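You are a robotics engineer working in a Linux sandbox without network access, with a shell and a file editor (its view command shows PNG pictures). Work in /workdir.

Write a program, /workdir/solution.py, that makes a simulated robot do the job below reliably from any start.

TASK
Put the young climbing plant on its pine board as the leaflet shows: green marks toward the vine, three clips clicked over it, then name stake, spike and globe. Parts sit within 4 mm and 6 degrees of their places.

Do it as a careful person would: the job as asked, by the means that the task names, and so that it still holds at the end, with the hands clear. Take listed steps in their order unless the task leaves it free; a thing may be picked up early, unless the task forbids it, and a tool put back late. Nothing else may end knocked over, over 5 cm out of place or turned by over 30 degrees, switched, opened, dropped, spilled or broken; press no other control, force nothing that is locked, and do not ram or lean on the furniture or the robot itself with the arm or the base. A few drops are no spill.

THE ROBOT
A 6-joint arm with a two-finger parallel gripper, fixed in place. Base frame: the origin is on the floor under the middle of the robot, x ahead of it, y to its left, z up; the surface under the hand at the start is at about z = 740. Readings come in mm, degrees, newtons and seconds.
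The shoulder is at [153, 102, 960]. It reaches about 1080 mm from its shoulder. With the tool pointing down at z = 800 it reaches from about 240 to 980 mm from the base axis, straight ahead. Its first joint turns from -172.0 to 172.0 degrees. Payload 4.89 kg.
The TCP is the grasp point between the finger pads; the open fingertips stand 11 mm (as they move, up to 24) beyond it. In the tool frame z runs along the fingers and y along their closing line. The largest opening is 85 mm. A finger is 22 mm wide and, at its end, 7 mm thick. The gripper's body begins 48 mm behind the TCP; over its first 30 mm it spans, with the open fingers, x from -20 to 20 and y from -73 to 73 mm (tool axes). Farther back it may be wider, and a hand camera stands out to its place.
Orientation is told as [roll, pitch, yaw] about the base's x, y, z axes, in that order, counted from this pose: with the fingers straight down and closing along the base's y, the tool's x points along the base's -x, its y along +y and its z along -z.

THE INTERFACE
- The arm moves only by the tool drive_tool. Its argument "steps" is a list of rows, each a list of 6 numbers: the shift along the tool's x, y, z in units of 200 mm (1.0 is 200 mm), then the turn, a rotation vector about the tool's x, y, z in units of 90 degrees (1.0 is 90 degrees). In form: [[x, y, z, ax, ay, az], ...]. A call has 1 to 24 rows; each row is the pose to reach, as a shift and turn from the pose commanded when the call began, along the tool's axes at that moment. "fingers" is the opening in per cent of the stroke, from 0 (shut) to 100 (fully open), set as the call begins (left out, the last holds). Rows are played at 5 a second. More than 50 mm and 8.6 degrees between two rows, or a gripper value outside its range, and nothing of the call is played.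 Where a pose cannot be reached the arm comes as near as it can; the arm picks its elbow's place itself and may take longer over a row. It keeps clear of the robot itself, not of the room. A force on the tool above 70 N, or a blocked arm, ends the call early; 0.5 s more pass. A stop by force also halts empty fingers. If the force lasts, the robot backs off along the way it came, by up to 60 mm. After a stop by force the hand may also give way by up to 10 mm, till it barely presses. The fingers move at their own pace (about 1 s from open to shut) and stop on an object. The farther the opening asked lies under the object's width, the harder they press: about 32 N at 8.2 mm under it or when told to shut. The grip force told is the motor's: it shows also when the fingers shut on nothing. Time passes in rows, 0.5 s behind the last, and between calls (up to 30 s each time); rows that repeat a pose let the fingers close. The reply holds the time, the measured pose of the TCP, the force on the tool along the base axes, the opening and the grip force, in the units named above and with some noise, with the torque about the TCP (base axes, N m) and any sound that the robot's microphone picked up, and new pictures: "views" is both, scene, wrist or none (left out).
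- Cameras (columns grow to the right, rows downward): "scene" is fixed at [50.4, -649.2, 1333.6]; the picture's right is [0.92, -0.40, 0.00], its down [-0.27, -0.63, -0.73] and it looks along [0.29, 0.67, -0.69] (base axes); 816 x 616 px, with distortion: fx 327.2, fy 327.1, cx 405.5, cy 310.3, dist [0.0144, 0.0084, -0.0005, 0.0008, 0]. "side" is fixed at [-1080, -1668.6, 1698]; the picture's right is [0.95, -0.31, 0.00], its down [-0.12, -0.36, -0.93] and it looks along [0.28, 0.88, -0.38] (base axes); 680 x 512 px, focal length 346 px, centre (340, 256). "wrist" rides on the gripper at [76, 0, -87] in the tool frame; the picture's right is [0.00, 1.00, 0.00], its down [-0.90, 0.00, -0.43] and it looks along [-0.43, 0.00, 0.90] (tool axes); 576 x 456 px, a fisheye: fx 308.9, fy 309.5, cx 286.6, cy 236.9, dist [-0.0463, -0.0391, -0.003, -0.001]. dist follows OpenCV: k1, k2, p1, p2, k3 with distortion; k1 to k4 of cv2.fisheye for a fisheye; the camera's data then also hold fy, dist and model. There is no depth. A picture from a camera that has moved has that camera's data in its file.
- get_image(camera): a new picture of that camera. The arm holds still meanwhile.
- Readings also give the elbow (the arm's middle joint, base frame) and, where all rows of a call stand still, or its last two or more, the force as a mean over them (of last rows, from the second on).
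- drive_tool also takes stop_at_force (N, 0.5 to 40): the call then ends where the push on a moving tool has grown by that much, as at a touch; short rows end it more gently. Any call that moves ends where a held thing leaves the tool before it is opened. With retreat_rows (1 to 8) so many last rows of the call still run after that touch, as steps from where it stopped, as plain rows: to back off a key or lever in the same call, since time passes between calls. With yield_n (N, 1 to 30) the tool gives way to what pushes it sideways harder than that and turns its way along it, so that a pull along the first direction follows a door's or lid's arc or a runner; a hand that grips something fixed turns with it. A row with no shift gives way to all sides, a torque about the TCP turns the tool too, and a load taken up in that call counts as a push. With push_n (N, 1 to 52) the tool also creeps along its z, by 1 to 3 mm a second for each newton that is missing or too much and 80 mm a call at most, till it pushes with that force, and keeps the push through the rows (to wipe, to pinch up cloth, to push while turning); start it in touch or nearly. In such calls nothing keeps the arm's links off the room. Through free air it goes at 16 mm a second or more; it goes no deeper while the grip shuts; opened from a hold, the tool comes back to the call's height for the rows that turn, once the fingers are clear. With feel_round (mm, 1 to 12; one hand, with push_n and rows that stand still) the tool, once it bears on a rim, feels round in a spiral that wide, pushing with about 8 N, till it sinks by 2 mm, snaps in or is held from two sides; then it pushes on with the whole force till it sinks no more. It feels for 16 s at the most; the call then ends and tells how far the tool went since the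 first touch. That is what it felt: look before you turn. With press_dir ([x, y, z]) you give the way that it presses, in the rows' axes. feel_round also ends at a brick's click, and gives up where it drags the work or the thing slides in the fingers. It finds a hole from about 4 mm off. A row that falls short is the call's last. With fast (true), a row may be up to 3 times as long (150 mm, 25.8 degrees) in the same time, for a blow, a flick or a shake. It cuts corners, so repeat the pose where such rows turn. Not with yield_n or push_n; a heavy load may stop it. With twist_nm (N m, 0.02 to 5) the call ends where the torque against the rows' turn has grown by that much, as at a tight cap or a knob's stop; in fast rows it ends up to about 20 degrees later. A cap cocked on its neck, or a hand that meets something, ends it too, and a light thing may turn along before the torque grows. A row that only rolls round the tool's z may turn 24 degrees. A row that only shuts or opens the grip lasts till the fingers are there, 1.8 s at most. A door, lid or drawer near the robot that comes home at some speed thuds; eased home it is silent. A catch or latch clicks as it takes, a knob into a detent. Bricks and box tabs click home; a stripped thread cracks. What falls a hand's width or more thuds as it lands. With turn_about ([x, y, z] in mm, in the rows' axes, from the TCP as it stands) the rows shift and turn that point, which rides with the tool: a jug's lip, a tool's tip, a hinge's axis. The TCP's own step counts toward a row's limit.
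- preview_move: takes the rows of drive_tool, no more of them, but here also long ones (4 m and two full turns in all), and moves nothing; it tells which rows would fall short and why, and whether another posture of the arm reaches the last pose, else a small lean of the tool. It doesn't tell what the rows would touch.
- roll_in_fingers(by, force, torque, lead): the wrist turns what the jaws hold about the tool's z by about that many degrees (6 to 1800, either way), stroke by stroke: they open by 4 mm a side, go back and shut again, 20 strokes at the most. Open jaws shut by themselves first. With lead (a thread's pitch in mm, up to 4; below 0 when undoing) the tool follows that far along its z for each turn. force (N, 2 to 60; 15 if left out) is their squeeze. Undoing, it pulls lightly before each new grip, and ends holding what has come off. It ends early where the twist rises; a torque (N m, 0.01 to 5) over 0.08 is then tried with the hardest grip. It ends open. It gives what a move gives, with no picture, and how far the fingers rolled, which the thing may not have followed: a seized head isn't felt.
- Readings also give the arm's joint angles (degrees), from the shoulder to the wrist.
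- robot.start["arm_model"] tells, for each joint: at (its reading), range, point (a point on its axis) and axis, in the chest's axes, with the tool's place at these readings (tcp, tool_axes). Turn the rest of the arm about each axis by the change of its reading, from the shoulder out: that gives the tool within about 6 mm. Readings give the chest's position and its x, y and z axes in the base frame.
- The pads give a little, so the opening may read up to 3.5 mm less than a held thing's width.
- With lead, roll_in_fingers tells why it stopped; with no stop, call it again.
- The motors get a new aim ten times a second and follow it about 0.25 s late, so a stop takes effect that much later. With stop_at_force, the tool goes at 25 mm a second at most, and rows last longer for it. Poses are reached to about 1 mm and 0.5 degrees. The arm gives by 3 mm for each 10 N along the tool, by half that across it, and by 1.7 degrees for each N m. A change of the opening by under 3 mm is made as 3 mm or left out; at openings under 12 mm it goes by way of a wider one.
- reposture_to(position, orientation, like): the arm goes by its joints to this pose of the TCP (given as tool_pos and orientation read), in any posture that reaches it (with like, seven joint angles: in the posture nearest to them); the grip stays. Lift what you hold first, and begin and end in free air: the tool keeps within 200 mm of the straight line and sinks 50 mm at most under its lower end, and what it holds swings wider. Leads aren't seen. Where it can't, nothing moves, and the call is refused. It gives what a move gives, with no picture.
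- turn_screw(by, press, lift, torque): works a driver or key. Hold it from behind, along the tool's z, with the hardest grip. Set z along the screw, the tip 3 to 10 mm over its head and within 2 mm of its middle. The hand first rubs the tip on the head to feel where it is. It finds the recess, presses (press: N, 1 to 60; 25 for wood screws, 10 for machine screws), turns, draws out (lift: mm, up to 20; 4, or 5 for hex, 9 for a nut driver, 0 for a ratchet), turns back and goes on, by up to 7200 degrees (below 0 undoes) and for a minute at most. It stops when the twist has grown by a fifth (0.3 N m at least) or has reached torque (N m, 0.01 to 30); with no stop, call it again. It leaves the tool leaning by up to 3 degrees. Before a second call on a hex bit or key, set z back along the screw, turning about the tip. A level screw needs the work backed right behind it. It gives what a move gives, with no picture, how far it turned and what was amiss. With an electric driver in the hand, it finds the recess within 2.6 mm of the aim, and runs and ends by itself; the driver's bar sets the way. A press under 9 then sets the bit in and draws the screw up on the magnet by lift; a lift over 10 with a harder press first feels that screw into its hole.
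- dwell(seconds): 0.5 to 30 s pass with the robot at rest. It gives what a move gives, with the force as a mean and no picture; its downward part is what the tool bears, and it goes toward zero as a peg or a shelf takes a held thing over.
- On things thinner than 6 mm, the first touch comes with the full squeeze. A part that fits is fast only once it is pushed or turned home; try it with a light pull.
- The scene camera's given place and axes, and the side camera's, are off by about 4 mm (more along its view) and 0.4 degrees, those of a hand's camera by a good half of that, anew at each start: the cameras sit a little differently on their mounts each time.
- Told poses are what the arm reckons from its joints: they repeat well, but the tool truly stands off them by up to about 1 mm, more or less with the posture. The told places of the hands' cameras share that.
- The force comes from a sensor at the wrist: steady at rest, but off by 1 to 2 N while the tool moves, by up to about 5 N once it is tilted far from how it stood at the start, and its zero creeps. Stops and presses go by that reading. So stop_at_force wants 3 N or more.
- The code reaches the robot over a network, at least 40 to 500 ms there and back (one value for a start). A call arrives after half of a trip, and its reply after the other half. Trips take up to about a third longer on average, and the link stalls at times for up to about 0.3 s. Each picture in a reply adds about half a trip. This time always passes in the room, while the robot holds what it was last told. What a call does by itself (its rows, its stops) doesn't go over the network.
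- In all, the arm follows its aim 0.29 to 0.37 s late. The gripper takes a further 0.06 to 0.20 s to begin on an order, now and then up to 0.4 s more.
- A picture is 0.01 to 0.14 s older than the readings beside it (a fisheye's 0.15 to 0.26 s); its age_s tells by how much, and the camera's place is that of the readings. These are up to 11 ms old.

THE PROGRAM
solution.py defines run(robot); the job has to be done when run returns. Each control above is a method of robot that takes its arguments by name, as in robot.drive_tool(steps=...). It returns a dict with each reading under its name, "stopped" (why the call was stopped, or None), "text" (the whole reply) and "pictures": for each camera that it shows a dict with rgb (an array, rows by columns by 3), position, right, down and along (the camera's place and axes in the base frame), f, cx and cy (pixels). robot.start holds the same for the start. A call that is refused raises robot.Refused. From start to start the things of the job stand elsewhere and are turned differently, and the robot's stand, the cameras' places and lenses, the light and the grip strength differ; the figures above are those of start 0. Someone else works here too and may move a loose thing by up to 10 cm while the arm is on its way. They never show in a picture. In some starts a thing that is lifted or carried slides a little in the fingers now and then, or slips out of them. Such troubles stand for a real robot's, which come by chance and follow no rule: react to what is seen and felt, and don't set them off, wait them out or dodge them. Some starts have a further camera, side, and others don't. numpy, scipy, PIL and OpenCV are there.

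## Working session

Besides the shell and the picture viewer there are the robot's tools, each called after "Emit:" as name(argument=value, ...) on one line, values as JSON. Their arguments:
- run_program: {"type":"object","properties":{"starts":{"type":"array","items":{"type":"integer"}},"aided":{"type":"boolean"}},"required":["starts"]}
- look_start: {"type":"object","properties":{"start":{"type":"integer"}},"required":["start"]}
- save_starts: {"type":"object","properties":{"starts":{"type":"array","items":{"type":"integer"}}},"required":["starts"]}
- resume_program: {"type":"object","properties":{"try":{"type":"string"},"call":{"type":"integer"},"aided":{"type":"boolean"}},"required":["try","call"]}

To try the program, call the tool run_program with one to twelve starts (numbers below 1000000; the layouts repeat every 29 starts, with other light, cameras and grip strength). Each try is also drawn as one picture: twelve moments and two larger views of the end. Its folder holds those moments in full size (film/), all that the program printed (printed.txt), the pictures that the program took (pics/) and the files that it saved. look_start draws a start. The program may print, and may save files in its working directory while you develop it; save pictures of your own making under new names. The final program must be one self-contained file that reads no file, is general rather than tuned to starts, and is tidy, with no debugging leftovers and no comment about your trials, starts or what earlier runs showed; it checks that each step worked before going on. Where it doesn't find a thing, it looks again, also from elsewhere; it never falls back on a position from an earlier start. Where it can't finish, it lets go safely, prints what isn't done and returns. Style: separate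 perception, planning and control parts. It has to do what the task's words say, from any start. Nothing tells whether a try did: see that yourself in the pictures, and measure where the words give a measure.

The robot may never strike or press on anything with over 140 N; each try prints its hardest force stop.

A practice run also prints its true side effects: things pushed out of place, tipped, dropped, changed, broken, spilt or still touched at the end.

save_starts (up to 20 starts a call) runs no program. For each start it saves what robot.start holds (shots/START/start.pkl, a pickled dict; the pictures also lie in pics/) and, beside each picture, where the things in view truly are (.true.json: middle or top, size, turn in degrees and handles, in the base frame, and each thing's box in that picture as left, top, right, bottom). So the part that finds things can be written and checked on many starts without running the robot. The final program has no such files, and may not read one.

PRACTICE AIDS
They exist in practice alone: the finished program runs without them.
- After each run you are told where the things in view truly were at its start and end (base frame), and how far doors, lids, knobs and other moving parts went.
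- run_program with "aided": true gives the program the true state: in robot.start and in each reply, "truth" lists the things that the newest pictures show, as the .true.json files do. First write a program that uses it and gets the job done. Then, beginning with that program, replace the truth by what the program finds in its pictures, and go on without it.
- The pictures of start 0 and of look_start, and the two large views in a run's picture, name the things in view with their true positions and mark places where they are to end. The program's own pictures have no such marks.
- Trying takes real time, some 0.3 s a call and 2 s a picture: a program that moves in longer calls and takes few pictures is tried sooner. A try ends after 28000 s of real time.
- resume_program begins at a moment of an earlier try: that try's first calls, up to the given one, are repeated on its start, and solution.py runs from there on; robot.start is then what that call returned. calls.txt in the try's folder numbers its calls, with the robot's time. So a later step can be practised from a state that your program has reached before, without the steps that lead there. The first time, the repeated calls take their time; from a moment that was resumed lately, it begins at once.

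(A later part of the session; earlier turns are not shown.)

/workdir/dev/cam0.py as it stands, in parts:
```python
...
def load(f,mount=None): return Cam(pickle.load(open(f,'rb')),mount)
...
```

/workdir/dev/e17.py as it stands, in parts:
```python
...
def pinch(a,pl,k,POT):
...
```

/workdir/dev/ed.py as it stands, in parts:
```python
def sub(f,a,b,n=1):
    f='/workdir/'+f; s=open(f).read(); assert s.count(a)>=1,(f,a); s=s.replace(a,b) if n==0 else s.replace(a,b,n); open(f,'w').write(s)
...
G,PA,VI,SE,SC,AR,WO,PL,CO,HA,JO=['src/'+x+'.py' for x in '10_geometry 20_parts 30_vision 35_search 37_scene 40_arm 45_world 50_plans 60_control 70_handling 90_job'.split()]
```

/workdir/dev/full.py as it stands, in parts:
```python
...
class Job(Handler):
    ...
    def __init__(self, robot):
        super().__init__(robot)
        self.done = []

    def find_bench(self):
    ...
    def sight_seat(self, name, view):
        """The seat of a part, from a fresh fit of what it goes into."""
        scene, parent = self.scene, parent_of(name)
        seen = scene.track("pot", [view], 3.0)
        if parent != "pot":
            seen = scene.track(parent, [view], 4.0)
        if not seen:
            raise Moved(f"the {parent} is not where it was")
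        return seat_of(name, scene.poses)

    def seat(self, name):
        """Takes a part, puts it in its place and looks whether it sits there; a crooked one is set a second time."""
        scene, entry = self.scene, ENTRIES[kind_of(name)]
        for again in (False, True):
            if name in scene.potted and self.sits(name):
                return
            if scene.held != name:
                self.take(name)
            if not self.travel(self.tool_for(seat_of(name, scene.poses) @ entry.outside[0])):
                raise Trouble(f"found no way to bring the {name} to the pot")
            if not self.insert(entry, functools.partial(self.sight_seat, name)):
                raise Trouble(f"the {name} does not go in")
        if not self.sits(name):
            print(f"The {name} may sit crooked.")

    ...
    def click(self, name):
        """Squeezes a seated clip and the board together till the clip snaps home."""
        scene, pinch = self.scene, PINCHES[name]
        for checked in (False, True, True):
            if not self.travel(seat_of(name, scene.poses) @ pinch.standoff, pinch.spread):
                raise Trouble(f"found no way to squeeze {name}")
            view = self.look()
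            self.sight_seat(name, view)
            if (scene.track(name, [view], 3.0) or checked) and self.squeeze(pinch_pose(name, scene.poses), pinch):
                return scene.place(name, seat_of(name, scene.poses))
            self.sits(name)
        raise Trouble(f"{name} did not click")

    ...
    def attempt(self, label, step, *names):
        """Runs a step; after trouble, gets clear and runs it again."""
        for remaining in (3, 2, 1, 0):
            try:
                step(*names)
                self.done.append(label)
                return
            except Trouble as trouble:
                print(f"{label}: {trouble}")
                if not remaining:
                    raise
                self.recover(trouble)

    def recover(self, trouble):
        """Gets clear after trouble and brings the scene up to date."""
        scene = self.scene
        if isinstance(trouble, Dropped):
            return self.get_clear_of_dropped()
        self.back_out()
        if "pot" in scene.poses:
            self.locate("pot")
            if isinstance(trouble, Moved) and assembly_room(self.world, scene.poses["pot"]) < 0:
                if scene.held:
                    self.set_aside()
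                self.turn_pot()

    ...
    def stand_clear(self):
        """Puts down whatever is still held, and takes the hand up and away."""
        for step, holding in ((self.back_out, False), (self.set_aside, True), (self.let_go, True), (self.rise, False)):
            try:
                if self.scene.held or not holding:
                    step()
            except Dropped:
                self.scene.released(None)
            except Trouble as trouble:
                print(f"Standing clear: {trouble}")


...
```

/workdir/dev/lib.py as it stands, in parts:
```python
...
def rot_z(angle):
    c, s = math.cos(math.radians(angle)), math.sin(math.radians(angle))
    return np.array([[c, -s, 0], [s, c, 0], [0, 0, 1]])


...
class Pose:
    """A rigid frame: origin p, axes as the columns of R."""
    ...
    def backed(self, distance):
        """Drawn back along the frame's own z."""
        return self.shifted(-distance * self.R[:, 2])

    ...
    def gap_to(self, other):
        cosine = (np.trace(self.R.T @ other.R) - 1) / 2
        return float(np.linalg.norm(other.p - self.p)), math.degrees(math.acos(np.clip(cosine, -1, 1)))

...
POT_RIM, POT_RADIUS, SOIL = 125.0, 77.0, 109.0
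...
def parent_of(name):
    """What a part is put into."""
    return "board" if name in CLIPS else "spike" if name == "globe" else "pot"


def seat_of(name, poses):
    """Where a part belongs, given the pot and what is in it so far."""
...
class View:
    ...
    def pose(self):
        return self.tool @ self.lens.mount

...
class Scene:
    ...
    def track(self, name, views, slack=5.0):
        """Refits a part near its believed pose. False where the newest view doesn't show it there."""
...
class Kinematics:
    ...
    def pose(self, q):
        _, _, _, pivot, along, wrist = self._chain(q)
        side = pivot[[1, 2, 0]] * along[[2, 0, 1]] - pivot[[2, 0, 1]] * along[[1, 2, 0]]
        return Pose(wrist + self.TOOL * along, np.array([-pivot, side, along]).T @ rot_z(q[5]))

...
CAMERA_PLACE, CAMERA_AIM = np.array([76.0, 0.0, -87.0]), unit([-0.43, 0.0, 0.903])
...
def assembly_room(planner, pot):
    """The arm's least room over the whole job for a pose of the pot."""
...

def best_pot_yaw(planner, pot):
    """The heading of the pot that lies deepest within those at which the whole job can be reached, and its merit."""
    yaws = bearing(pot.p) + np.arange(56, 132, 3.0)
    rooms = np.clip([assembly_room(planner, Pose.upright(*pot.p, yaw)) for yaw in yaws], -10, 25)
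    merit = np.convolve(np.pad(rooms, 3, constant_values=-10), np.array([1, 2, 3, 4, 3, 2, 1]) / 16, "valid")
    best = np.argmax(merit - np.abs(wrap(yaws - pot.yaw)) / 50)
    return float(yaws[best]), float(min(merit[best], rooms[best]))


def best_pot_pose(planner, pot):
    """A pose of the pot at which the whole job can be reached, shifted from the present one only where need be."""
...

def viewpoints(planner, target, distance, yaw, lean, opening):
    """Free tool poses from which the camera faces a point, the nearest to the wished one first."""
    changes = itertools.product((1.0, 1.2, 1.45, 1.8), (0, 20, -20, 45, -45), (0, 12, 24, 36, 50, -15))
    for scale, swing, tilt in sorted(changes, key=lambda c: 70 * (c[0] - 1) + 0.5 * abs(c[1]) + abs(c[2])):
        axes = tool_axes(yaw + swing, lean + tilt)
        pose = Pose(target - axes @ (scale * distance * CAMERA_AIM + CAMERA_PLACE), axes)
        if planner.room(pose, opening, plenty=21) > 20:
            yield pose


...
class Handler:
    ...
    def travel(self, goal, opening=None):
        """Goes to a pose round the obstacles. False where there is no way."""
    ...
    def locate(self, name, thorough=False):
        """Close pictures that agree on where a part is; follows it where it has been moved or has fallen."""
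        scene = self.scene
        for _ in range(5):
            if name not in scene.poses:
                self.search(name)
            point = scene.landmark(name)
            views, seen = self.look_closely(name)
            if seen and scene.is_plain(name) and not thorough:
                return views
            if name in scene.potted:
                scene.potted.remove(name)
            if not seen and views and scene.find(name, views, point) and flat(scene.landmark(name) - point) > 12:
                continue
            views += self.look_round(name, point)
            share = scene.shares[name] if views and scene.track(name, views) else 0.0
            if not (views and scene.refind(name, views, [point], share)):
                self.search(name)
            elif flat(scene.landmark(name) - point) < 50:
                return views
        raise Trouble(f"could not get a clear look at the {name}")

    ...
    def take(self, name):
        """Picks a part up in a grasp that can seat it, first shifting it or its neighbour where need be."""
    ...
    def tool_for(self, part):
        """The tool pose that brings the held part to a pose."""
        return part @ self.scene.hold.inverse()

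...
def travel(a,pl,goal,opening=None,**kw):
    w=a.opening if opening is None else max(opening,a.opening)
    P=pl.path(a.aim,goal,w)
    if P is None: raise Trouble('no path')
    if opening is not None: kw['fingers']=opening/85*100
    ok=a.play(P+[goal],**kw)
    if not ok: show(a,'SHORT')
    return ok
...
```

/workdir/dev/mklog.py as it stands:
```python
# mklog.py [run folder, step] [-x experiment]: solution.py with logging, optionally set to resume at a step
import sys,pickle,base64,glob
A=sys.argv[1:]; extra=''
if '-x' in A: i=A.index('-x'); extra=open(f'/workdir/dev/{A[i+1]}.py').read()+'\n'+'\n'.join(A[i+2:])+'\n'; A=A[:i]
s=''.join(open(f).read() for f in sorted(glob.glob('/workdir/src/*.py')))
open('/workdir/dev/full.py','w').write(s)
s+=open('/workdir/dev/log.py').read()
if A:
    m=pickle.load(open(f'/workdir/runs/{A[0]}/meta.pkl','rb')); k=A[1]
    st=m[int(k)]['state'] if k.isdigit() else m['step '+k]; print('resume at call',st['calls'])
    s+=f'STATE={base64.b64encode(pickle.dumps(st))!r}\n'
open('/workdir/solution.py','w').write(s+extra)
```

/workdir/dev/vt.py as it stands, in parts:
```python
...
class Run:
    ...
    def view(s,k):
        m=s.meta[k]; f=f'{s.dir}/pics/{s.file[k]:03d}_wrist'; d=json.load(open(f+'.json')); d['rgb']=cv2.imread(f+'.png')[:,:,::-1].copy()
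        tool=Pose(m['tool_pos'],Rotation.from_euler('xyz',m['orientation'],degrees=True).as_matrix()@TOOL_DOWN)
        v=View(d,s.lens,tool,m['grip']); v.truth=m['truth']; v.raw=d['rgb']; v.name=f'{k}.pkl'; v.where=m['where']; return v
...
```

```bash
cd /workdir; cat > v/t31.py <<'E'
import sys,glob,pickle,json,numpy as np
for d in sorted(sum((glob.glob(f'/workdir/runs/{p}_start*') for p in sys.argv[1:]),[])):
    try: m=pickle.load(open(d+'/meta.pkl','rb'))
    except Exception: continue
    n=int(d.split('start')[-1]); S=[]
    for f in glob.glob(f'/workdir/shots/{n%29}/pics/000_*.true.json'): S+=json.load(open(f))['things']
    out={}; touched={}
    for k in [k for k in m if isinstance(k,int)]:
        h=m[k]['state']['held']
        if h: touched[h.split()[0]]=1
        for t in m[k]['truth'] or []:
            nm=t['name']; c=np.array(t['centre'],float)
            key=[a for a,b in dict(pot='nursery',board='pine',plant='climbing',stake='name',spike='spike',globe='globe',clip='clip').items() if b in nm]
            if not key or key[0] in touched and key[0]!='clip': continue
            if key[0]=='clip' and c[2]>760: continue
            ds=[np.linalg.norm(c-s['centre']) for s in S if s['name']==nm]
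            if ds and min(ds)>12: out.setdefault((key[0],int(min(ds))//5*5),(k,m[k]['where'][:30],m[k]['state']['done'][-1:],'touched' if key[0] in touched else ''))
    print(d.split('/')[-1],out)
E
python3 v/t31.py 040 052 053 054 057 | cut -c1-420
```

```text
040_start2 {('clip', 45): (52, 'look_at<look_closely<locate<ta', ['clearing'], 'touched')}
040_start4 {('clip', 185): (51, 'look_at<look_closely<locate<ta', ['clearing'], 'touched'), ('pot', 10): (165, 'click<fit_clip', ['plant'], ''), ('pot', 20): (179, 'look_at<look_closely<locate<re', ['plant'], ''), ('pot', 25): (197, 'click<fit_clip', ['plant'], ''), ('pot', 30): (209, 'click<fit_clip', ['plant'], ''), ('pot', 40): (224, 'look_at<look_closely<locate<re', ['plant'], ''), ('pot', 45): (242, 'click<fit_c
040_start5 {('clip', 105): (204, 'look_at<look_closely<locate<ta', ['clip 2'], 'touched')}
040_start6 {('clip', 105): (53, 'look_at<look_closely<locate<ma', ['pot'], 'touched'), ('clip', 95): (77, 'look_at<look_closely<locate<ta', ['clearing'], 'touched')}
040_start7 {('clip', 575): (62, 'look_at<look_closely<locate<ma', ['pot'], 'touched'), ('clip', 40): (82, 'look_at<look_closely<locate<ta', ['clearing'], 'touched'), ('plant', 235): (123, 'look_at<survey<search<locate', ['board'], '')}
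040_start8 {('clip', 155): (53, 'look_at<look_closely<locate<ta', ['clearing'], 'touched')}
052_start1 {('clip', 120): (103, 'look_at<look_closely<locate<ta', ['plant'], 'touched')}
052_start10 {('clip', 75): (67, 'look_at<look_closely<locate<ta', ['clearing'], 'touched'), ('clip', 85): (147, 'look_at<look_closely<locate<ta', ['plant'], 'touched'), ('clip', 80): (219, 'look_at<look_closely<locate<ta', ['clip 1'], 'touched'), ('spike', 35): (407, 'look_at<survey<search<locate', ['stake'], '')}
052_start11 {('clip', 85): (151, 'look_at<look_closely<locate<ta', ['clip 1'], 'touched'), ('clip', 90): (218, 'look_at<look_closely<locate<ta', ['clip 2'], 'touched')}
052_start12 {('clip', 60): (49, 'look_at<look_closely<locate<ta', ['clearing'], 'touched')}
052_start3 {('clip', 25): (51, 'look_at<look_closely<locate<ma', ['pot'], 'touched'), ('clip', 80): (72, 'look_at<look_closely<locate<ta', ['clearing'], 'touched')}
052_start4 {('clip', 170): (50, 'look_at<look_closely<locate<ta', ['clearing'], 'touched'), ('clip', 185): (174, 'look_at<look_closely<locate<ta', ['clip 1'], 'touched')}
052_start7 {('clip', 60): (50, 'look_at<look_closely<locate<ma', ['pot'], 'touched')}
052_start9 {('clip', 220): (50, 'look_at<look_closely<locate<ta', ['clearing'], 'touched')}
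053_start13 {('clip', 95): (55, 'look_at<look_closely<locate<ta', ['clearing'], 'touched'), ('pot', 10): (189, 'insert<seat<fit_clip', ['clip 1'], ''), ('clip', 25): (241, 'look_at<look_closely<locate<ta', ['clip 2'], 'touched')}
053_start14 {('clip', 40): (50, 'look_at<look_closely<locate<ma', ['pot'], 'touched'), ('clip', 45): (72, 'look_at<look_closely<locate<ta', ['clearing'], 'touched'), ('clip', 80): (130, 'pick<pick<take<seat', ['plant'], 'touched')}
053_start15 {('clip', 135): (52, 'look_at<look_closely<locate<ta', ['clearing'], 'touched'), ('clip', 130): (249, 'look_at<look_closely<locate<ta', ['clip 2'], 'touched')}
053_start16 {('clip', 145): (51, 'look_at<look_closely<locate<ma', ['pot'], 'touched'), ('clip', 50): (69, 'look_at<look_closely<locate<ta', ['clearing'], 'touched')}
053_start17 {('clip', 215): (52, 'look_at<look_closely<locate<ta', ['clearing'], 'touched')}
053_start18 {('clip', 110): (49, 'look_at<look_closely<locate<ma', ['pot'], 'touched'), ('clip', 10): (69, 'look_at<look_closely<locate<ma', ['pot'], 'touched'), ('clip', 75): (89, 'look_at<look_closely<locate<ta', ['clearing'], 'touched')}
053_start19 {('clip', 195): (51, 'look_at<look_closely<locate<ma', ['pot'], 'touched'), ('clip', 10): (73, 'look_at<look_closely<locate<ta', ['clearing'], 'touched'), ('clip', 20): (241, 'look_at<look_closely<locate<ta', ['clip 2'], 'touched')}
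053_start20 {('clip', 100): (55, 'look_at<look_closely<locate<ta', ['clearing'], 'touched'), ('clip', 30): (219, 'look_at<look_closely<locate<ta', ['clip 2'], 'touched')}
054_start21 {('clip', 20): (51, 'look_at<look_closely<locate<ma', ['pot'], 'touched'), ('clip', 105): (76, 'look_at<look_closely<locate<ta', ['clearing'], 'touched'), ('clip', 90): (183, 'look_at<look_closely<locate<ta', ['plant'], 'touched')}
054_start22 {('pot', 25): (49, 'look_at<look_closely<locate<tu', ['look'], ''), ('clip', 110): (75, 'look_at<look_closely<locate<ma', ['pot'], 'touched'), ('clip', 60): (95, 'look_at<look_closely<locate<ta', ['clearing'], 'touched'), ('clip', 100): (204, 'look_at<look_closely<locate<ta', ['plant'], 'touched'), ('pot', 30): (232, 'is_home<insert<seat<fit_clip', ['plant'], ''), ('clip', 55): (263, 'look_at<survey<searc
054_start23 {('clip', 100): (115, 'look_at<look_closely<locate<ta', ['plant'], 'touched'), ('clip', 85): (164, 'look_at<look_closely<locate<ta', ['plant'], 'touched'), ('spike', 50): (225, 'look_at<survey<search<locate', ['clip 1'], ''), ('pot', 10): (731, 'insert<seat', ['clip 3'], ''), ('pot', 15): (757, 'insert<seat', ['clip 3'], '')}
054_start24 {('clip', 110): (53, 'look_at<look_closely<locate<ta', ['clearing'], 'touched'), ('clip', 80): (164, 'look_at<look_closely<locate<ta', ['plant'], 'touched'), ('clip', 85): (339, 'look_at<look_closely<locate<ta', ['clip 1'], 'touched')}
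057_start25 {('clip', 115): (51, 'look_at<look_closely<locate<ma', ['pot'], 'touched'), ('clip', 95): (260, 'look_at<look_closely<locate<ta', ['clip 2'], 'touched'), ('stake', 70): (320, 'look_at<survey<search<locate', ['clip 3'], '')}
057_start26 {('clip', 60): (51, 'look_at<look_closely<locate<ta', ['clearing'], 'touched'), ('clip', 55): (241, 'pick<pick<take<seat', ['clip 1'], 'touched'), ('clip', 10): (267, 'look_at<look_closely<locate<ta', ['clip 1'], 'touched'), ('clip', 80): (282, 'look_at<survey<search<locate', ['clip 1'], 'touched'), ('clip', 15): (318, 'look_at<look_closely<locate<ta', ['clip 1'], 'touched')}
057_start27 {('clip', 90): (58, 'look_at<look_closely<locate<ta', ['clearing'], 'touched'), ('clip', 20): (171, 'look_at<survey<search<locate', ['clip 1'], 'touched'), ('stake', 75): (313, 'look_at<survey<search<locate', ['clip 3'], '')}
057_start28 {('clip', 15): (52, 'look_at<look_closely<locate<ma', ['pot'], 'touched'), ('clip', 100): (72, 'look_at<look_closely<locate<ta', ['clearing'], 'touched'), ('clip', 65): (188, 'look_at<survey<search<locate', ['clip 1'], 'touched'), ('clip', 40): (284, 'look_at<survey<search<locate', ['clip 2'], 'touched'), ('stake', 65): (360, 'look_at<survey<search<locate', ['clip 3'], '')}
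```

```bash
cd /workdir/dev; cat ed.py; cat > /tmp/e.py <<'E'
from ed import *
sub(JO,'''        """The seat of a part, from a fresh fit of what it goes into."""
        scene, parent = self.scene, parent_of(name)
        seen = scene.track("pot", [view], 3.0)
''','''        """The seat of a part, from a fresh fit of what it goes into; the pot can only be fitted from above its soil."""
        scene, parent = self.scene, parent_of(name)
        seen = not overlooks(view.tool, scene.poses["pot"]) or scene.track("pot", [view], 3.0)
''')
sub(JO,'''                self.take(name)
            if not self.travel(self.tool_for(seat_of(name, scene.poses) @ entry.outside[0])):
''','''                self.take(name)
            if not overlooks(self.tool_for(seat_of(name, scene.poses) @ entry.outside[0]), scene.poses["pot"]):
                self.locate("pot")
            if not self.travel(self.tool_for(seat_of(name, scene.poses) @ entry.outside[0])):
''')
sub(PL,'''def viewpoints(planner''','''def overlooks(tool, pot):
    """Whether the hand's camera is high enough to see the soil."""
    return tool(CAMERA_PLACE)[2] > pot.p[2] + SOIL + 45


def viewpoints(planner''')
sub(JO,'''        for remaining in (3, 2, 1, 0):
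            try:
                step(*names)
                self.done.append(label)
                return
            except Trouble as trouble:
                print(f"{label}: {trouble}")
                if not remaining:
                    raise
                self.recover(trouble)
''','''        for _ in range(5):
            try:
                self.recover()
                step(*names)
                self.done.append(label)
                return
            except Trouble as trouble:
                print(f"{label}: {trouble}")
                self.trouble = trouble
        raise self.trouble
''')
sub(JO,'''    def recover(self, trouble):
        """Gets clear after trouble and brings the scene up to date."""
        scene = self.scene
        if isinstance(trouble, Dropped):
''','''    def recover(self):
        """Gets clear after trouble, if there was any, and brings the scene up to date."""
        scene, trouble, self.trouble = self.scene, self.trouble, None
        if trouble is None:
            return
        if isinstance(trouble, Dropped):
''')
sub(JO,'''        self.done = []
''','''        self.done, self.trouble = [], None
''')
sub(JO,'''        for step, holding in ((self.back_out, False), (self.set_aside, True), (self.let_go, True), (self.rise, False)):
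''','''        first = self.get_clear_of_dropped if isinstance(self.trouble, Dropped) else self.back_out
        self.trouble = None
        for step, holding in ((first, False), (self.set_aside, True), (self.let_go, True), (self.rise, False)):
''')
sub(JO,'''        for _ in range(5):
            pot = scene.poses["pot"]
            goal = best_pot_pose(self.world, pot)
            shift, turn = pot.gap_to(goal)
            if shift < 8 and turn < 3.5:
                return
''','''        for leeway in (4, 4, 3, 2, 1, 0):
            pot = scene.poses["pot"]
            goal = best_pot_pose(self.world, pot)
            shift, turn = pot.gap_to(goal)
            if shift < 8 and (turn < 1.5 or turn < 4 and stays_in_reach(self.world, pot, leeway)):
                return
''')
sub(PL,'''def best_pot_yaw(planner''','''def stays_in_reach(planner, pot, leeway):
    """Whether the whole job can still be reached when the pot has turned a little either way."""
    return all(assembly_room(planner, pot @ Pose(R=rot_z(turn))) > 0 for turn in (leeway, -leeway))


def best_pot_yaw(planner''')
sub(JO,'''            if not self.travel(seat_of(name, scene.poses) @ pinch.standoff, pinch.spread):
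''','''            standoffs = (pinch.standoff, pinch.pose.backed(42), pinch.pose.backed(32))
            if not any(self.travel(seat_of(name, scene.poses) @ standoff, pinch.spread) for standoff in standoffs):
''')
E
PYTHONPATH=. python3 /tmp/e.py; cd ..; python3 dev/mklog.py 057_start27 336 -x none "GOON=True"; python3 - <<'E'
import pickle
m=pickle.load(open('/workdir/runs/057_start27/meta.pkl','rb')); print([(k,m[k]['where'][:30]) for k in m if isinstance(k,int) and 320<k<350])
E
```

```text
def sub(f,a,b,n=1):
    f='/workdir/'+f; s=open(f).read(); assert s.count(a)>=1,(f,a); s=s.replace(a,b) if n==0 else s.replace(a,b,n); open(f,'w').write(s)
def cut(f,a,b,new):
    f='/workdir/'+f; s=open(f).read(); i=s.index(a); j=s.index(b,i) if b else len(s); open(f,'w').write(s[:i]+new+s[j:])
G,PA,VI,SE,SC,AR,WO,PL,CO,HA,JO=['src/'+x+'.py' for x in '10_geometry 20_parts 30_vision 35_search 37_scene 40_arm 45_world 50_plans 60_control 70_handling 90_job'.split()]
[(321, 'look_at<look_round<search<loca'), (323, 'look_at<look_round<search<loca'), (325, 'look_at<look_round<search<loca'), (327, 'look_at<look_closely<locate<ta'), (329, 'look_at<look_closely<locate<ta'), (331, 'look_at<look_round<locate<take'), (333, 'look_at<look_round<locate<take'), (335, 'look_at<look_round<locate<take'), (338, 'pick<pick<take<seat'), (345, 'pick<pick<take<seat'), (348, 'insert<seat')]Traceback (most recent call last):
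  File "/workdir/dev/mklog.py", line 10, in <module>
    st=m[int(k)]['state'] if k.isdigit() else m['step '+k]; print('resume at call',st['calls'])
       ~^^^^^^^^
KeyError: 336
```

```bash
cd /workdir; python3 dev/mklog.py -x none "DROPS={'plant':[0],'board':['r'],'stake':['r']}" "GOON=True" "ORDER=['clearing','board','plant','stake']"
```

```text
(no output)
```

Emit:
run_program(starts=[0,2,10,21,23,24], aided=true)

```text
start 0: the program ran to its end; ended at 608 s after 280 calls; force stops 0; side effects: cl plant is still touched; picture: runs/058_start0/film.png
truly, at the start (base frame, mm): filled nursery pot middle [581.0, -280.0, 811.0], turned -91.0 degrees; notched pine board middle [431.0, -66.0, 767.0], turned -1.0 degrees; young climbing plant middle [580.0, -30.0, 918.0], turned -91.0 degrees; white name stake middle [435.0, -627.0, 797.0], turned -91.0 degrees; clay watering spike middle [668.0, -480.0, 788.0], turned 149.0 degrees; blue watering globe middle [529.0, -553.0, 797.0], turned -31.0 degrees; green vine clip middle [478.0, -397.0, 756.0], turned -158.0 degrees; green vine clip middle [482.0, -483.0, 756.0], turned -44.0 degrees; green vine clip middle [366.0, -449.0, 754.0], turned -92.0 degrees; staking kit board middle [536.0, -279.0, 761.0], turned -91.0 degrees; staking leaflet middle [905.0, -414.0, 873.0], turned -104.0 degrees
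truly, at the end (base frame, mm): filled nursery pot middle [581.0, -281.0, 811.0], turned -33.0 degrees; notched pine board middle [599.0, -256.0, 979.0], turned -33.0 degrees; young climbing plant middle [260.0, -90.0, 776.0], turned -44.0 degrees; white name stake middle [523.0, -282.0, 868.0], turned -33.0 degrees; clay watering spike middle [668.0, -480.0, 788.0], turned 149.0 degrees; blue watering globe middle [529.0, -553.0, 797.0], turned -31.0 degrees; green vine clip middle [539.0, -140.0, 756.0], turned -105.0 degrees; green vine clip middle [482.0, -483.0, 756.0], turned -44.0 degrees; green vine clip middle [366.0, -449.0, 754.0], turned -92.0 degrees
truly, parts that move: mailer right front ear turns from 90 (shut) to 0 (open) degrees: -0 at the start, -0 to -0 on the way, -0 at the end; mailer front wall turns from 90 (shut) to 0 (open) degrees: 0 at the start, 0 to 0 on the way, 0 at the end; mailer right outer wall turns from 90 (shut) to 0 (open) degrees: -0 at the start, -0 to -0 on the way, -0 at the end; mailer right inner wall turns from 90 (shut) to 0 (open) degrees: 0 at the start, 0 to 0 on the way, 0 at the end; mailer left front ear turns from 90 (shut) to 0 (open) degrees: -0 at the start, -0 to -0 on the way, -0 at the end; mailer left inner wall turns from 90 (shut) to 0 (open) degrees: 0 at the start, 0 to 0 on the way, 0 at the end; mailer left outer wall turns from 90 (shut) to 0 (open) degrees: -0 at the start, -0 to -0 on the way, -0 at the end
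 in row 6: the force on the tool changed by as much as was aske
[275 596s]  move grip<release<insert F [-2.3 -4.9 -5.8] w 52.9 g 0.1 p [510.5, -302.1, 890.3] 
[277 598s] track pot NO 0.73/133 e[-0.2  0.5  1.5] y0.2 t0/0 sits<seat
[277 598s] track stake ok 0.65/96 e[ 3.3 -0.2  1.3] y-3.6 t2/4 sits<seat
[278 602s]  move travel<look_at<sits F [-1.2 -1.1 -2.3] w 85.1 g 0.1 p [543.0, -355.1, 948.0] 
[279 602s] track pot ok 0.83/211 e[0.3 0.5 1.3] y0.1 t0/0 sits<seat
[279 602s] track stake ok 0.88/112 e[ 0.1 -0.3  0.3] y-0.1 t4/4 sits<seat
[279 602s] SITS stake True [0.9 3.6]
[280 608s] END cpu 91

start 2: the program ran to its end; ended at 571 s after 182 calls; force stops 0; side effects: none; picture: runs/058_start2/film.png
truly, at the start (base frame, mm): filled nursery pot middle [774.0, -78.0, 811.0], turned -164.0 degrees; notched pine board middle [433.0, 13.0, 767.0], turned 45.0 degrees; young climbing plant middle [510.0, 146.0, 918.0], turned -45.0 degrees; white name stake middle [838.0, -373.0, 797.0], turned -45.0 degrees; clay watering spike middle [585.0, -175.0, 788.0], turned 84.0 degrees; blue watering globe middle [896.0, -190.0, 797.0], turned 61.0 degrees; green vine clip middle [790.0, -277.0, 756.0], turned 67.0 degrees; green vine clip middle [814.0, -414.0, 756.0], turned 107.0 degrees; green vine clip middle [734.0, -355.0, 756.0], turned 28.0 degrees; staking kit board middle [658.0, -59.0, 761.0], turned -45.0 degrees
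truly, at the end (base frame, mm): filled nursery pot middle [774.0, -78.0, 811.0], turned -6.0 degrees; notched pine board middle [754.0, -80.0, 880.0], turned -163.0 degrees; young climbing plant middle [510.0, 146.0, 918.0], turned -45.0 degrees; white name stake middle [838.0, -373.0, 797.0], turned -45.0 degrees; clay watering spike middle [585.0, -175.0, 788.0], turned 84.0 degrees; blue watering globe middle [931.0, -193.0, 767.0], turned 67.0 degrees; green vine clip middle [753.0, -247.0, 756.0], turned -78.0 degrees; green vine clip middle [814.0, -414.0, 756.0], turned 107.0 degrees; green vine clip middle [734.0, -355.0, 756.0], turned 28.0 degrees
truly, parts that move: mailer right front ear turns from 90 (shut) to 0 (open) degrees: -0 at the start, -0 to -0 on the way, -0 at the end; mailer right inner wall turns from 90 (shut) to 0 (open) degrees: 0 at the start, 0 to 0 on the way, 0 at the end; mailer right outer wall turns from 90 (shut) to 0 (open) degrees: -0 at the start, -0 to -0 on the way, -0 at the end; mailer front wall turns from 90 (shut) to 0 (open) degrees: 0 at the start, 0 to 0 on the way, 0 at the end; mailer left front ear turns from 90 (shut) to 0 (open) degrees: -0 at the start, -0 to -0 on the way, -0 at the end
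64  refind<search
[155 467s] FALLEN board NO 0.39/188  refind<search
board: could not find the board
[157 485s] track pot ok 0.71/185 e[-0.7 -0.2  0.4] y0.6 t0/0 look_closely<locate
[165 497s] find board NO 0.18/197  refind<search
[165 497s] FALLEN board NO 0.42/82  refind<search
[173 527s] find board NO 0.14/231  refind<search
[173 527s] FALLEN board NO 0.24/169  refind<search
[181 555s] find board NO 0.17/142  refind<search
[181 555s] FALLEN board NO 0/0  refind<search
board: could not find the board
Not done: board, plant, clip 1, clip 2, clip 3, stake, spike, globe
[182 571s] END cpu 282

start 10: the program ran to its end; ended at 951 s after 441 calls; force stops 0; side effects: none; picture: runs/058_start10/film.png
truly, at the start (base frame, mm): filled nursery pot middle [704.0, -36.0, 811.0], turned -43.0 degrees; notched pine board middle [445.0, -4.0, 767.0], turned 47.0 degrees; young climbing plant middle [517.0, 131.0, 918.0], turned -43.0 degrees; white name stake middle [864.0, -375.0, 797.0], turned -43.0 degrees; clay watering spike middle [938.0, -128.0, 788.0], turned 87.0 degrees; blue watering globe middle [984.0, -197.0, 797.0], turned -164.0 degrees; green vine clip middle [812.0, -226.0, 756.0], turned 56.0 degrees; green vine clip middle [786.0, -163.0, 756.0], turned -81.0 degrees; green vine clip middle [779.0, -399.0, 754.0], turned 106.0 degrees; staking kit board middle [673.0, -68.0, 761.0], turned -43.0 degrees
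truly, at the end (base frame, mm): filled nursery pot middle [705.0, -36.0, 811.0], turned -2.0 degrees; notched pine board middle [456.0, -55.0, 759.0], turned -152.0 degrees; young climbing plant middle [517.0, 131.0, 918.0], turned -43.0 degrees; white name stake middle [864.0, -376.0, 797.0], turned -43.0 degrees; clay watering spike middle [938.0, -128.0, 788.0], turned 87.0 degrees; blue watering globe middle [984.0, -197.0, 797.0], turned -164.0 degrees; green vine clip middle [795.0, -273.0, 756.0], turned -109.0 degrees; green vine clip middle [705.0, -189.0, 756.0], turned -75.0 degrees; green vine clip middle [779.0, -399.0, 754.0], turned 106.0 degrees
 913s]  move line<put_down<set_aside F [-0.7 -0.1  1. ] w 33.3 g 25.6 p [708.6, -187.9, 778.2] 
[427 915s]  move grip<release<put_down F [-0.3 -0.2  1.1] w 47.7 g 0.2 p [708.6, -187.9, 778.2] 
[430 922s] track board ok 0.99/169 e[-1.1 -0.8 -0.6] y0.6 t4/168 look_closely<locate
[436 932s] track board ok 0.79/199 e[-1.3  0.1 -1.2] y0.4 t3/168 locate<take
[436 932s] PICK board 33 tilt 0 room 6
[437 936s]  move grip<travel<pick F [0.7 0.5 0.6] w 50.4 g 0.0 p [409.6, 86.9, 949.0] 
board: the arm was held up
Not done: board, plant, clip 1, clip 2, clip 3, stake, spike, globe
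[441 951s] END cpu 195

start 21: the program ran to its end; ended at 1409 s after 493 calls; force stops 0; side effects: none; picture: runs/058_start21/film.png
truly, at the start (base frame, mm): filled nursery pot middle [828.0, -85.0, 811.0], turned -45.0 degrees; notched pine board middle [570.0, -45.0, 767.0], turned 45.0 degrees; young climbing plant middle [647.0, 88.0, 918.0], turned -45.0 degrees; white name stake middle [977.0, -430.0, 797.0], turned -45.0 degrees; clay watering spike middle [919.0, -228.0, 788.0], turned 32.0 degrees; blue watering globe middle [1004.0, -341.0, 797.0], turned 119.0 degrees; green vine clip middle [956.0, -123.0, 756.0], turned -144.0 degrees; green vine clip middle [932.0, -457.0, 756.0], turned -17.0 degrees; green vine clip middle [845.0, -243.0, 756.0], turned 144.0 degrees; staking kit board middle [796.0, -117.0, 761.0], turned -45.0 degrees
truly, at the end (base frame, mm): filled nursery pot middle [825.0, -96.0, 811.0], turned -7.0 degrees; notched pine board middle [827.0, -66.0, 979.0], turned -7.0 degrees; young climbing plant middle [791.0, 280.0, 772.0], turned -38.0 degrees; white name stake middle [774.0, -124.0, 868.0], turned 173.0 degrees; clay watering spike middle [919.0, -228.0, 788.0], turned 32.0 degrees; blue watering globe middle [1004.0, -341.0, 797.0], turned 119.0 degrees; green vine clip middle [912.0, -324.0, 756.0], turned -79.0 degrees; green vine clip middle [932.0, -457.0, 756.0], turned -17.0 degrees; green vine clip middle [781.0, -236.0, 756.0], turned -77.0 degrees
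truly, parts that move: mailer right front ear turns from 90 (shut) to 0 (open) degrees: -0 at the start, -0 to -0 on the way, -0 at the end; mailer right inner wall turns from 90 (shut) to 0 (open) degrees: 0 at the start, 0 to 0 on the way, 0 at the end; mailer right outer wall turns from 90 (shut) to 0 (open) degrees: -0 at the start, -0 to -0 on the way, -0 at the end; mailer front wall turns from 90 (shut) to 0 (open) degrees: 0 at the start, 0 to 0 on the way, 0 at the end; mailer left front ear turns from 90 (shut) to 0 (open) degrees: -0 at the start, -0 to -0 on the way, -0 at the end; mailer left inner wall turns from 90 (shut) to 0 (open) degrees: 0 at the start, 0 to 0 on the way, 0 at the end; mailer left outer wall turns from 90 (shut) to 0 (open) degrees: -0 at the start, -0 to -0 on the way, -0 at the end
9 1.7] w 46.0 g 18.3 p [770.9, -148.6, 898.7] 
[489 1399s]  move line<insert<seat F [3.1 3.5 3.2] w 46.0 g 18.4 p [770.9, -148.4, 888.6] stopped in row 6: the force on the tool changed by as much as was aske
[490 1401s]  move grip<release<insert F [3.  3.2 1.9] w 52.8 g 0.0 p [770.9, -148.4, 888.6] 
[492 1403s] track pot NO 0.63/129 e[-1.   0.4  0.1] y0.8 t0/0 sits<seat
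[492 1403s] track stake ok 0.97/95 e[-0.4  0.7  0.3] y0.4 t3/5 sits<seat
[492 1403s] SITS stake True [1.1 2.9]
[493 1409s]  move rise<stand_clear F [0.1 0.6 0.2] w 52.8 g 0.1 p [598.2, -163.8, 1260.1] 
[493 1409s] END cpu 438

start 23: the program ran to its end; ended at 1823 s after 621 calls; force stops 0; side effects: none; picture: runs/058_start23/film.png
truly, at the start (base frame, mm): filled nursery pot middle [732.0, 11.0, 811.0], turned -45.0 degrees; notched pine board middle [474.0, 49.0, 767.0], turned 45.0 degrees; young climbing plant middle [550.0, 182.0, 918.0], turned -45.0 degrees; white name stake middle [882.0, -334.0, 797.0], turned -45.0 degrees; clay watering spike middle [804.0, -83.0, 788.0], turned -58.0 degrees; blue watering globe middle [1016.0, -268.0, 797.0], turned -52.0 degrees; green vine clip middle [831.0, -234.0, 756.0], turned -68.0 degrees; green vine clip middle [630.0, -123.0, 756.0], turned -66.0 degrees; green vine clip middle [801.0, -316.0, 756.0], turned -116.0 degrees
truly, at the end (base frame, mm): filled nursery pot middle [734.0, 7.0, 811.0], turned 0.0 degrees; notched pine board middle [735.0, 37.0, 979.0], turned 0.0 degrees; young climbing plant middle [405.0, 102.0, 762.0], turned -54.0 degrees; white name stake middle [686.0, -26.0, 868.0], turned 0.0 degrees; clay watering spike middle [804.0, -83.0, 788.0], turned -58.0 degrees; blue watering globe middle [1016.0, -268.0, 797.0], turned -52.0 degrees; green vine clip middle [831.0, -234.0, 756.0], turned -68.0 degrees; green vine clip middle [630.0, -123.0, 756.0], turned -66.0 degrees; green vine clip middle [801.0, -316.0, 756.0], turned -116.0 degrees
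9] w 45.9 g 16.1 p [686.8, -45.8, 914.4] 
[616 1811s]  move line<insert<seat F [-1.2 -0.3 -2. ] w 45.9 g 15.4 p [686.9, -49.3, 900.0] 
[617 1813s]  move line<insert<seat F [-0.8  0.3 -1.9] w 45.9 g 15.8 p [686.9, -49.7, 888.7] stopped in row 6: the force on the tool changed by as much as was aske
[618 1815s]  move grip<release<insert F [-1.   0.2 -2.7] w 52.9 g 0.1 p [686.9, -49.7, 888.7] 
[620 1817s] track pot NO 0.69/147 e[ 1.2  1.1 -0.1] y-0.4 t0/0 sits<seat
[620 1817s] track stake ok 0.63/93 e[1.  2.2 0.2] y-0.8 t2/5 sits<seat
[620 1817s] SITS stake True [0.9 2.5]
[621 1822s] END cpu 560

start 24: the program ran to its end; ended at 677 s after 285 calls; force stops 0; side effects: none; picture: runs/058_start24/film.png
truly, at the start (base frame, mm): filled nursery pot middle [714.0, -43.0, 811.0], turned 140.0 degrees; notched pine board middle [433.0, -6.0, 767.0], turned 47.0 degrees; young climbing plant middle [506.0, 129.0, 918.0], turned -43.0 degrees; white name stake middle [852.0, -378.0, 797.0], turned -43.0 degrees; clay watering spike middle [782.0, -402.0, 788.0], turned -88.0 degrees; blue watering globe middle [862.0, -225.0, 797.0], turned -31.0 degrees; green vine clip middle [803.0, -141.0, 756.0], turned 19.0 degrees; green vine clip middle [876.0, -433.0, 756.0], turned 174.0 degrees; green vine clip middle [648.0, -268.0, 756.0], turned -67.0 degrees
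truly, at the end (base frame, mm): filled nursery pot middle [710.0, -40.0, 811.0], turned 26.0 degrees; notched pine board middle [696.0, -11.0, 979.0], turned 26.0 degrees; young climbing plant middle [713.0, -48.0, 980.0], turned 25.0 degrees; white name stake middle [682.0, -91.0, 868.0], turned -154.0 degrees; clay watering spike middle [782.0, -402.0, 788.0], turned -88.0 degrees; blue watering globe middle [862.0, -225.0, 797.0], turned -31.0 degrees; green vine clip middle [758.0, -251.0, 756.0], turned -108.0 degrees; green vine clip middle [876.0, -433.0, 756.0], turned 174.0 degrees; green vine clip middle [648.0, -268.0, 756.0], turned -67.0 degrees
.6] w 45.9 g 10.9 p [690.3, -108.3, 922.8] 
[280 665s]  move line<insert<seat F [ 0.5 -2.   1. ] w 45.9 g 11.5 p [692.6, -111.3, 908.3] 
[281 667s]  move line<insert<seat F [ 1.1 -2.4  2.3] w 45.9 g 11.4 p [692.2, -112.0, 895.3] stopped in row 6: the force on the tool changed by as much as was aske
[282 669s]  move grip<release<insert F [ 1.2 -2.5  0.8] w 52.7 g 0.0 p [692.3, -112.0, 895.3] 
[284 672s] track pot NO 0.62/165 e[-1.2  1.6  1.1] y0.5 t0/0 sits<seat
[284 672s] track stake ok 0.84/102 e[-0.4  2.   0.6] y0.6 t3/4 sits<seat
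[284 672s] SITS stake True [0.7 3.3]
[285 677s] END cpu 137
```

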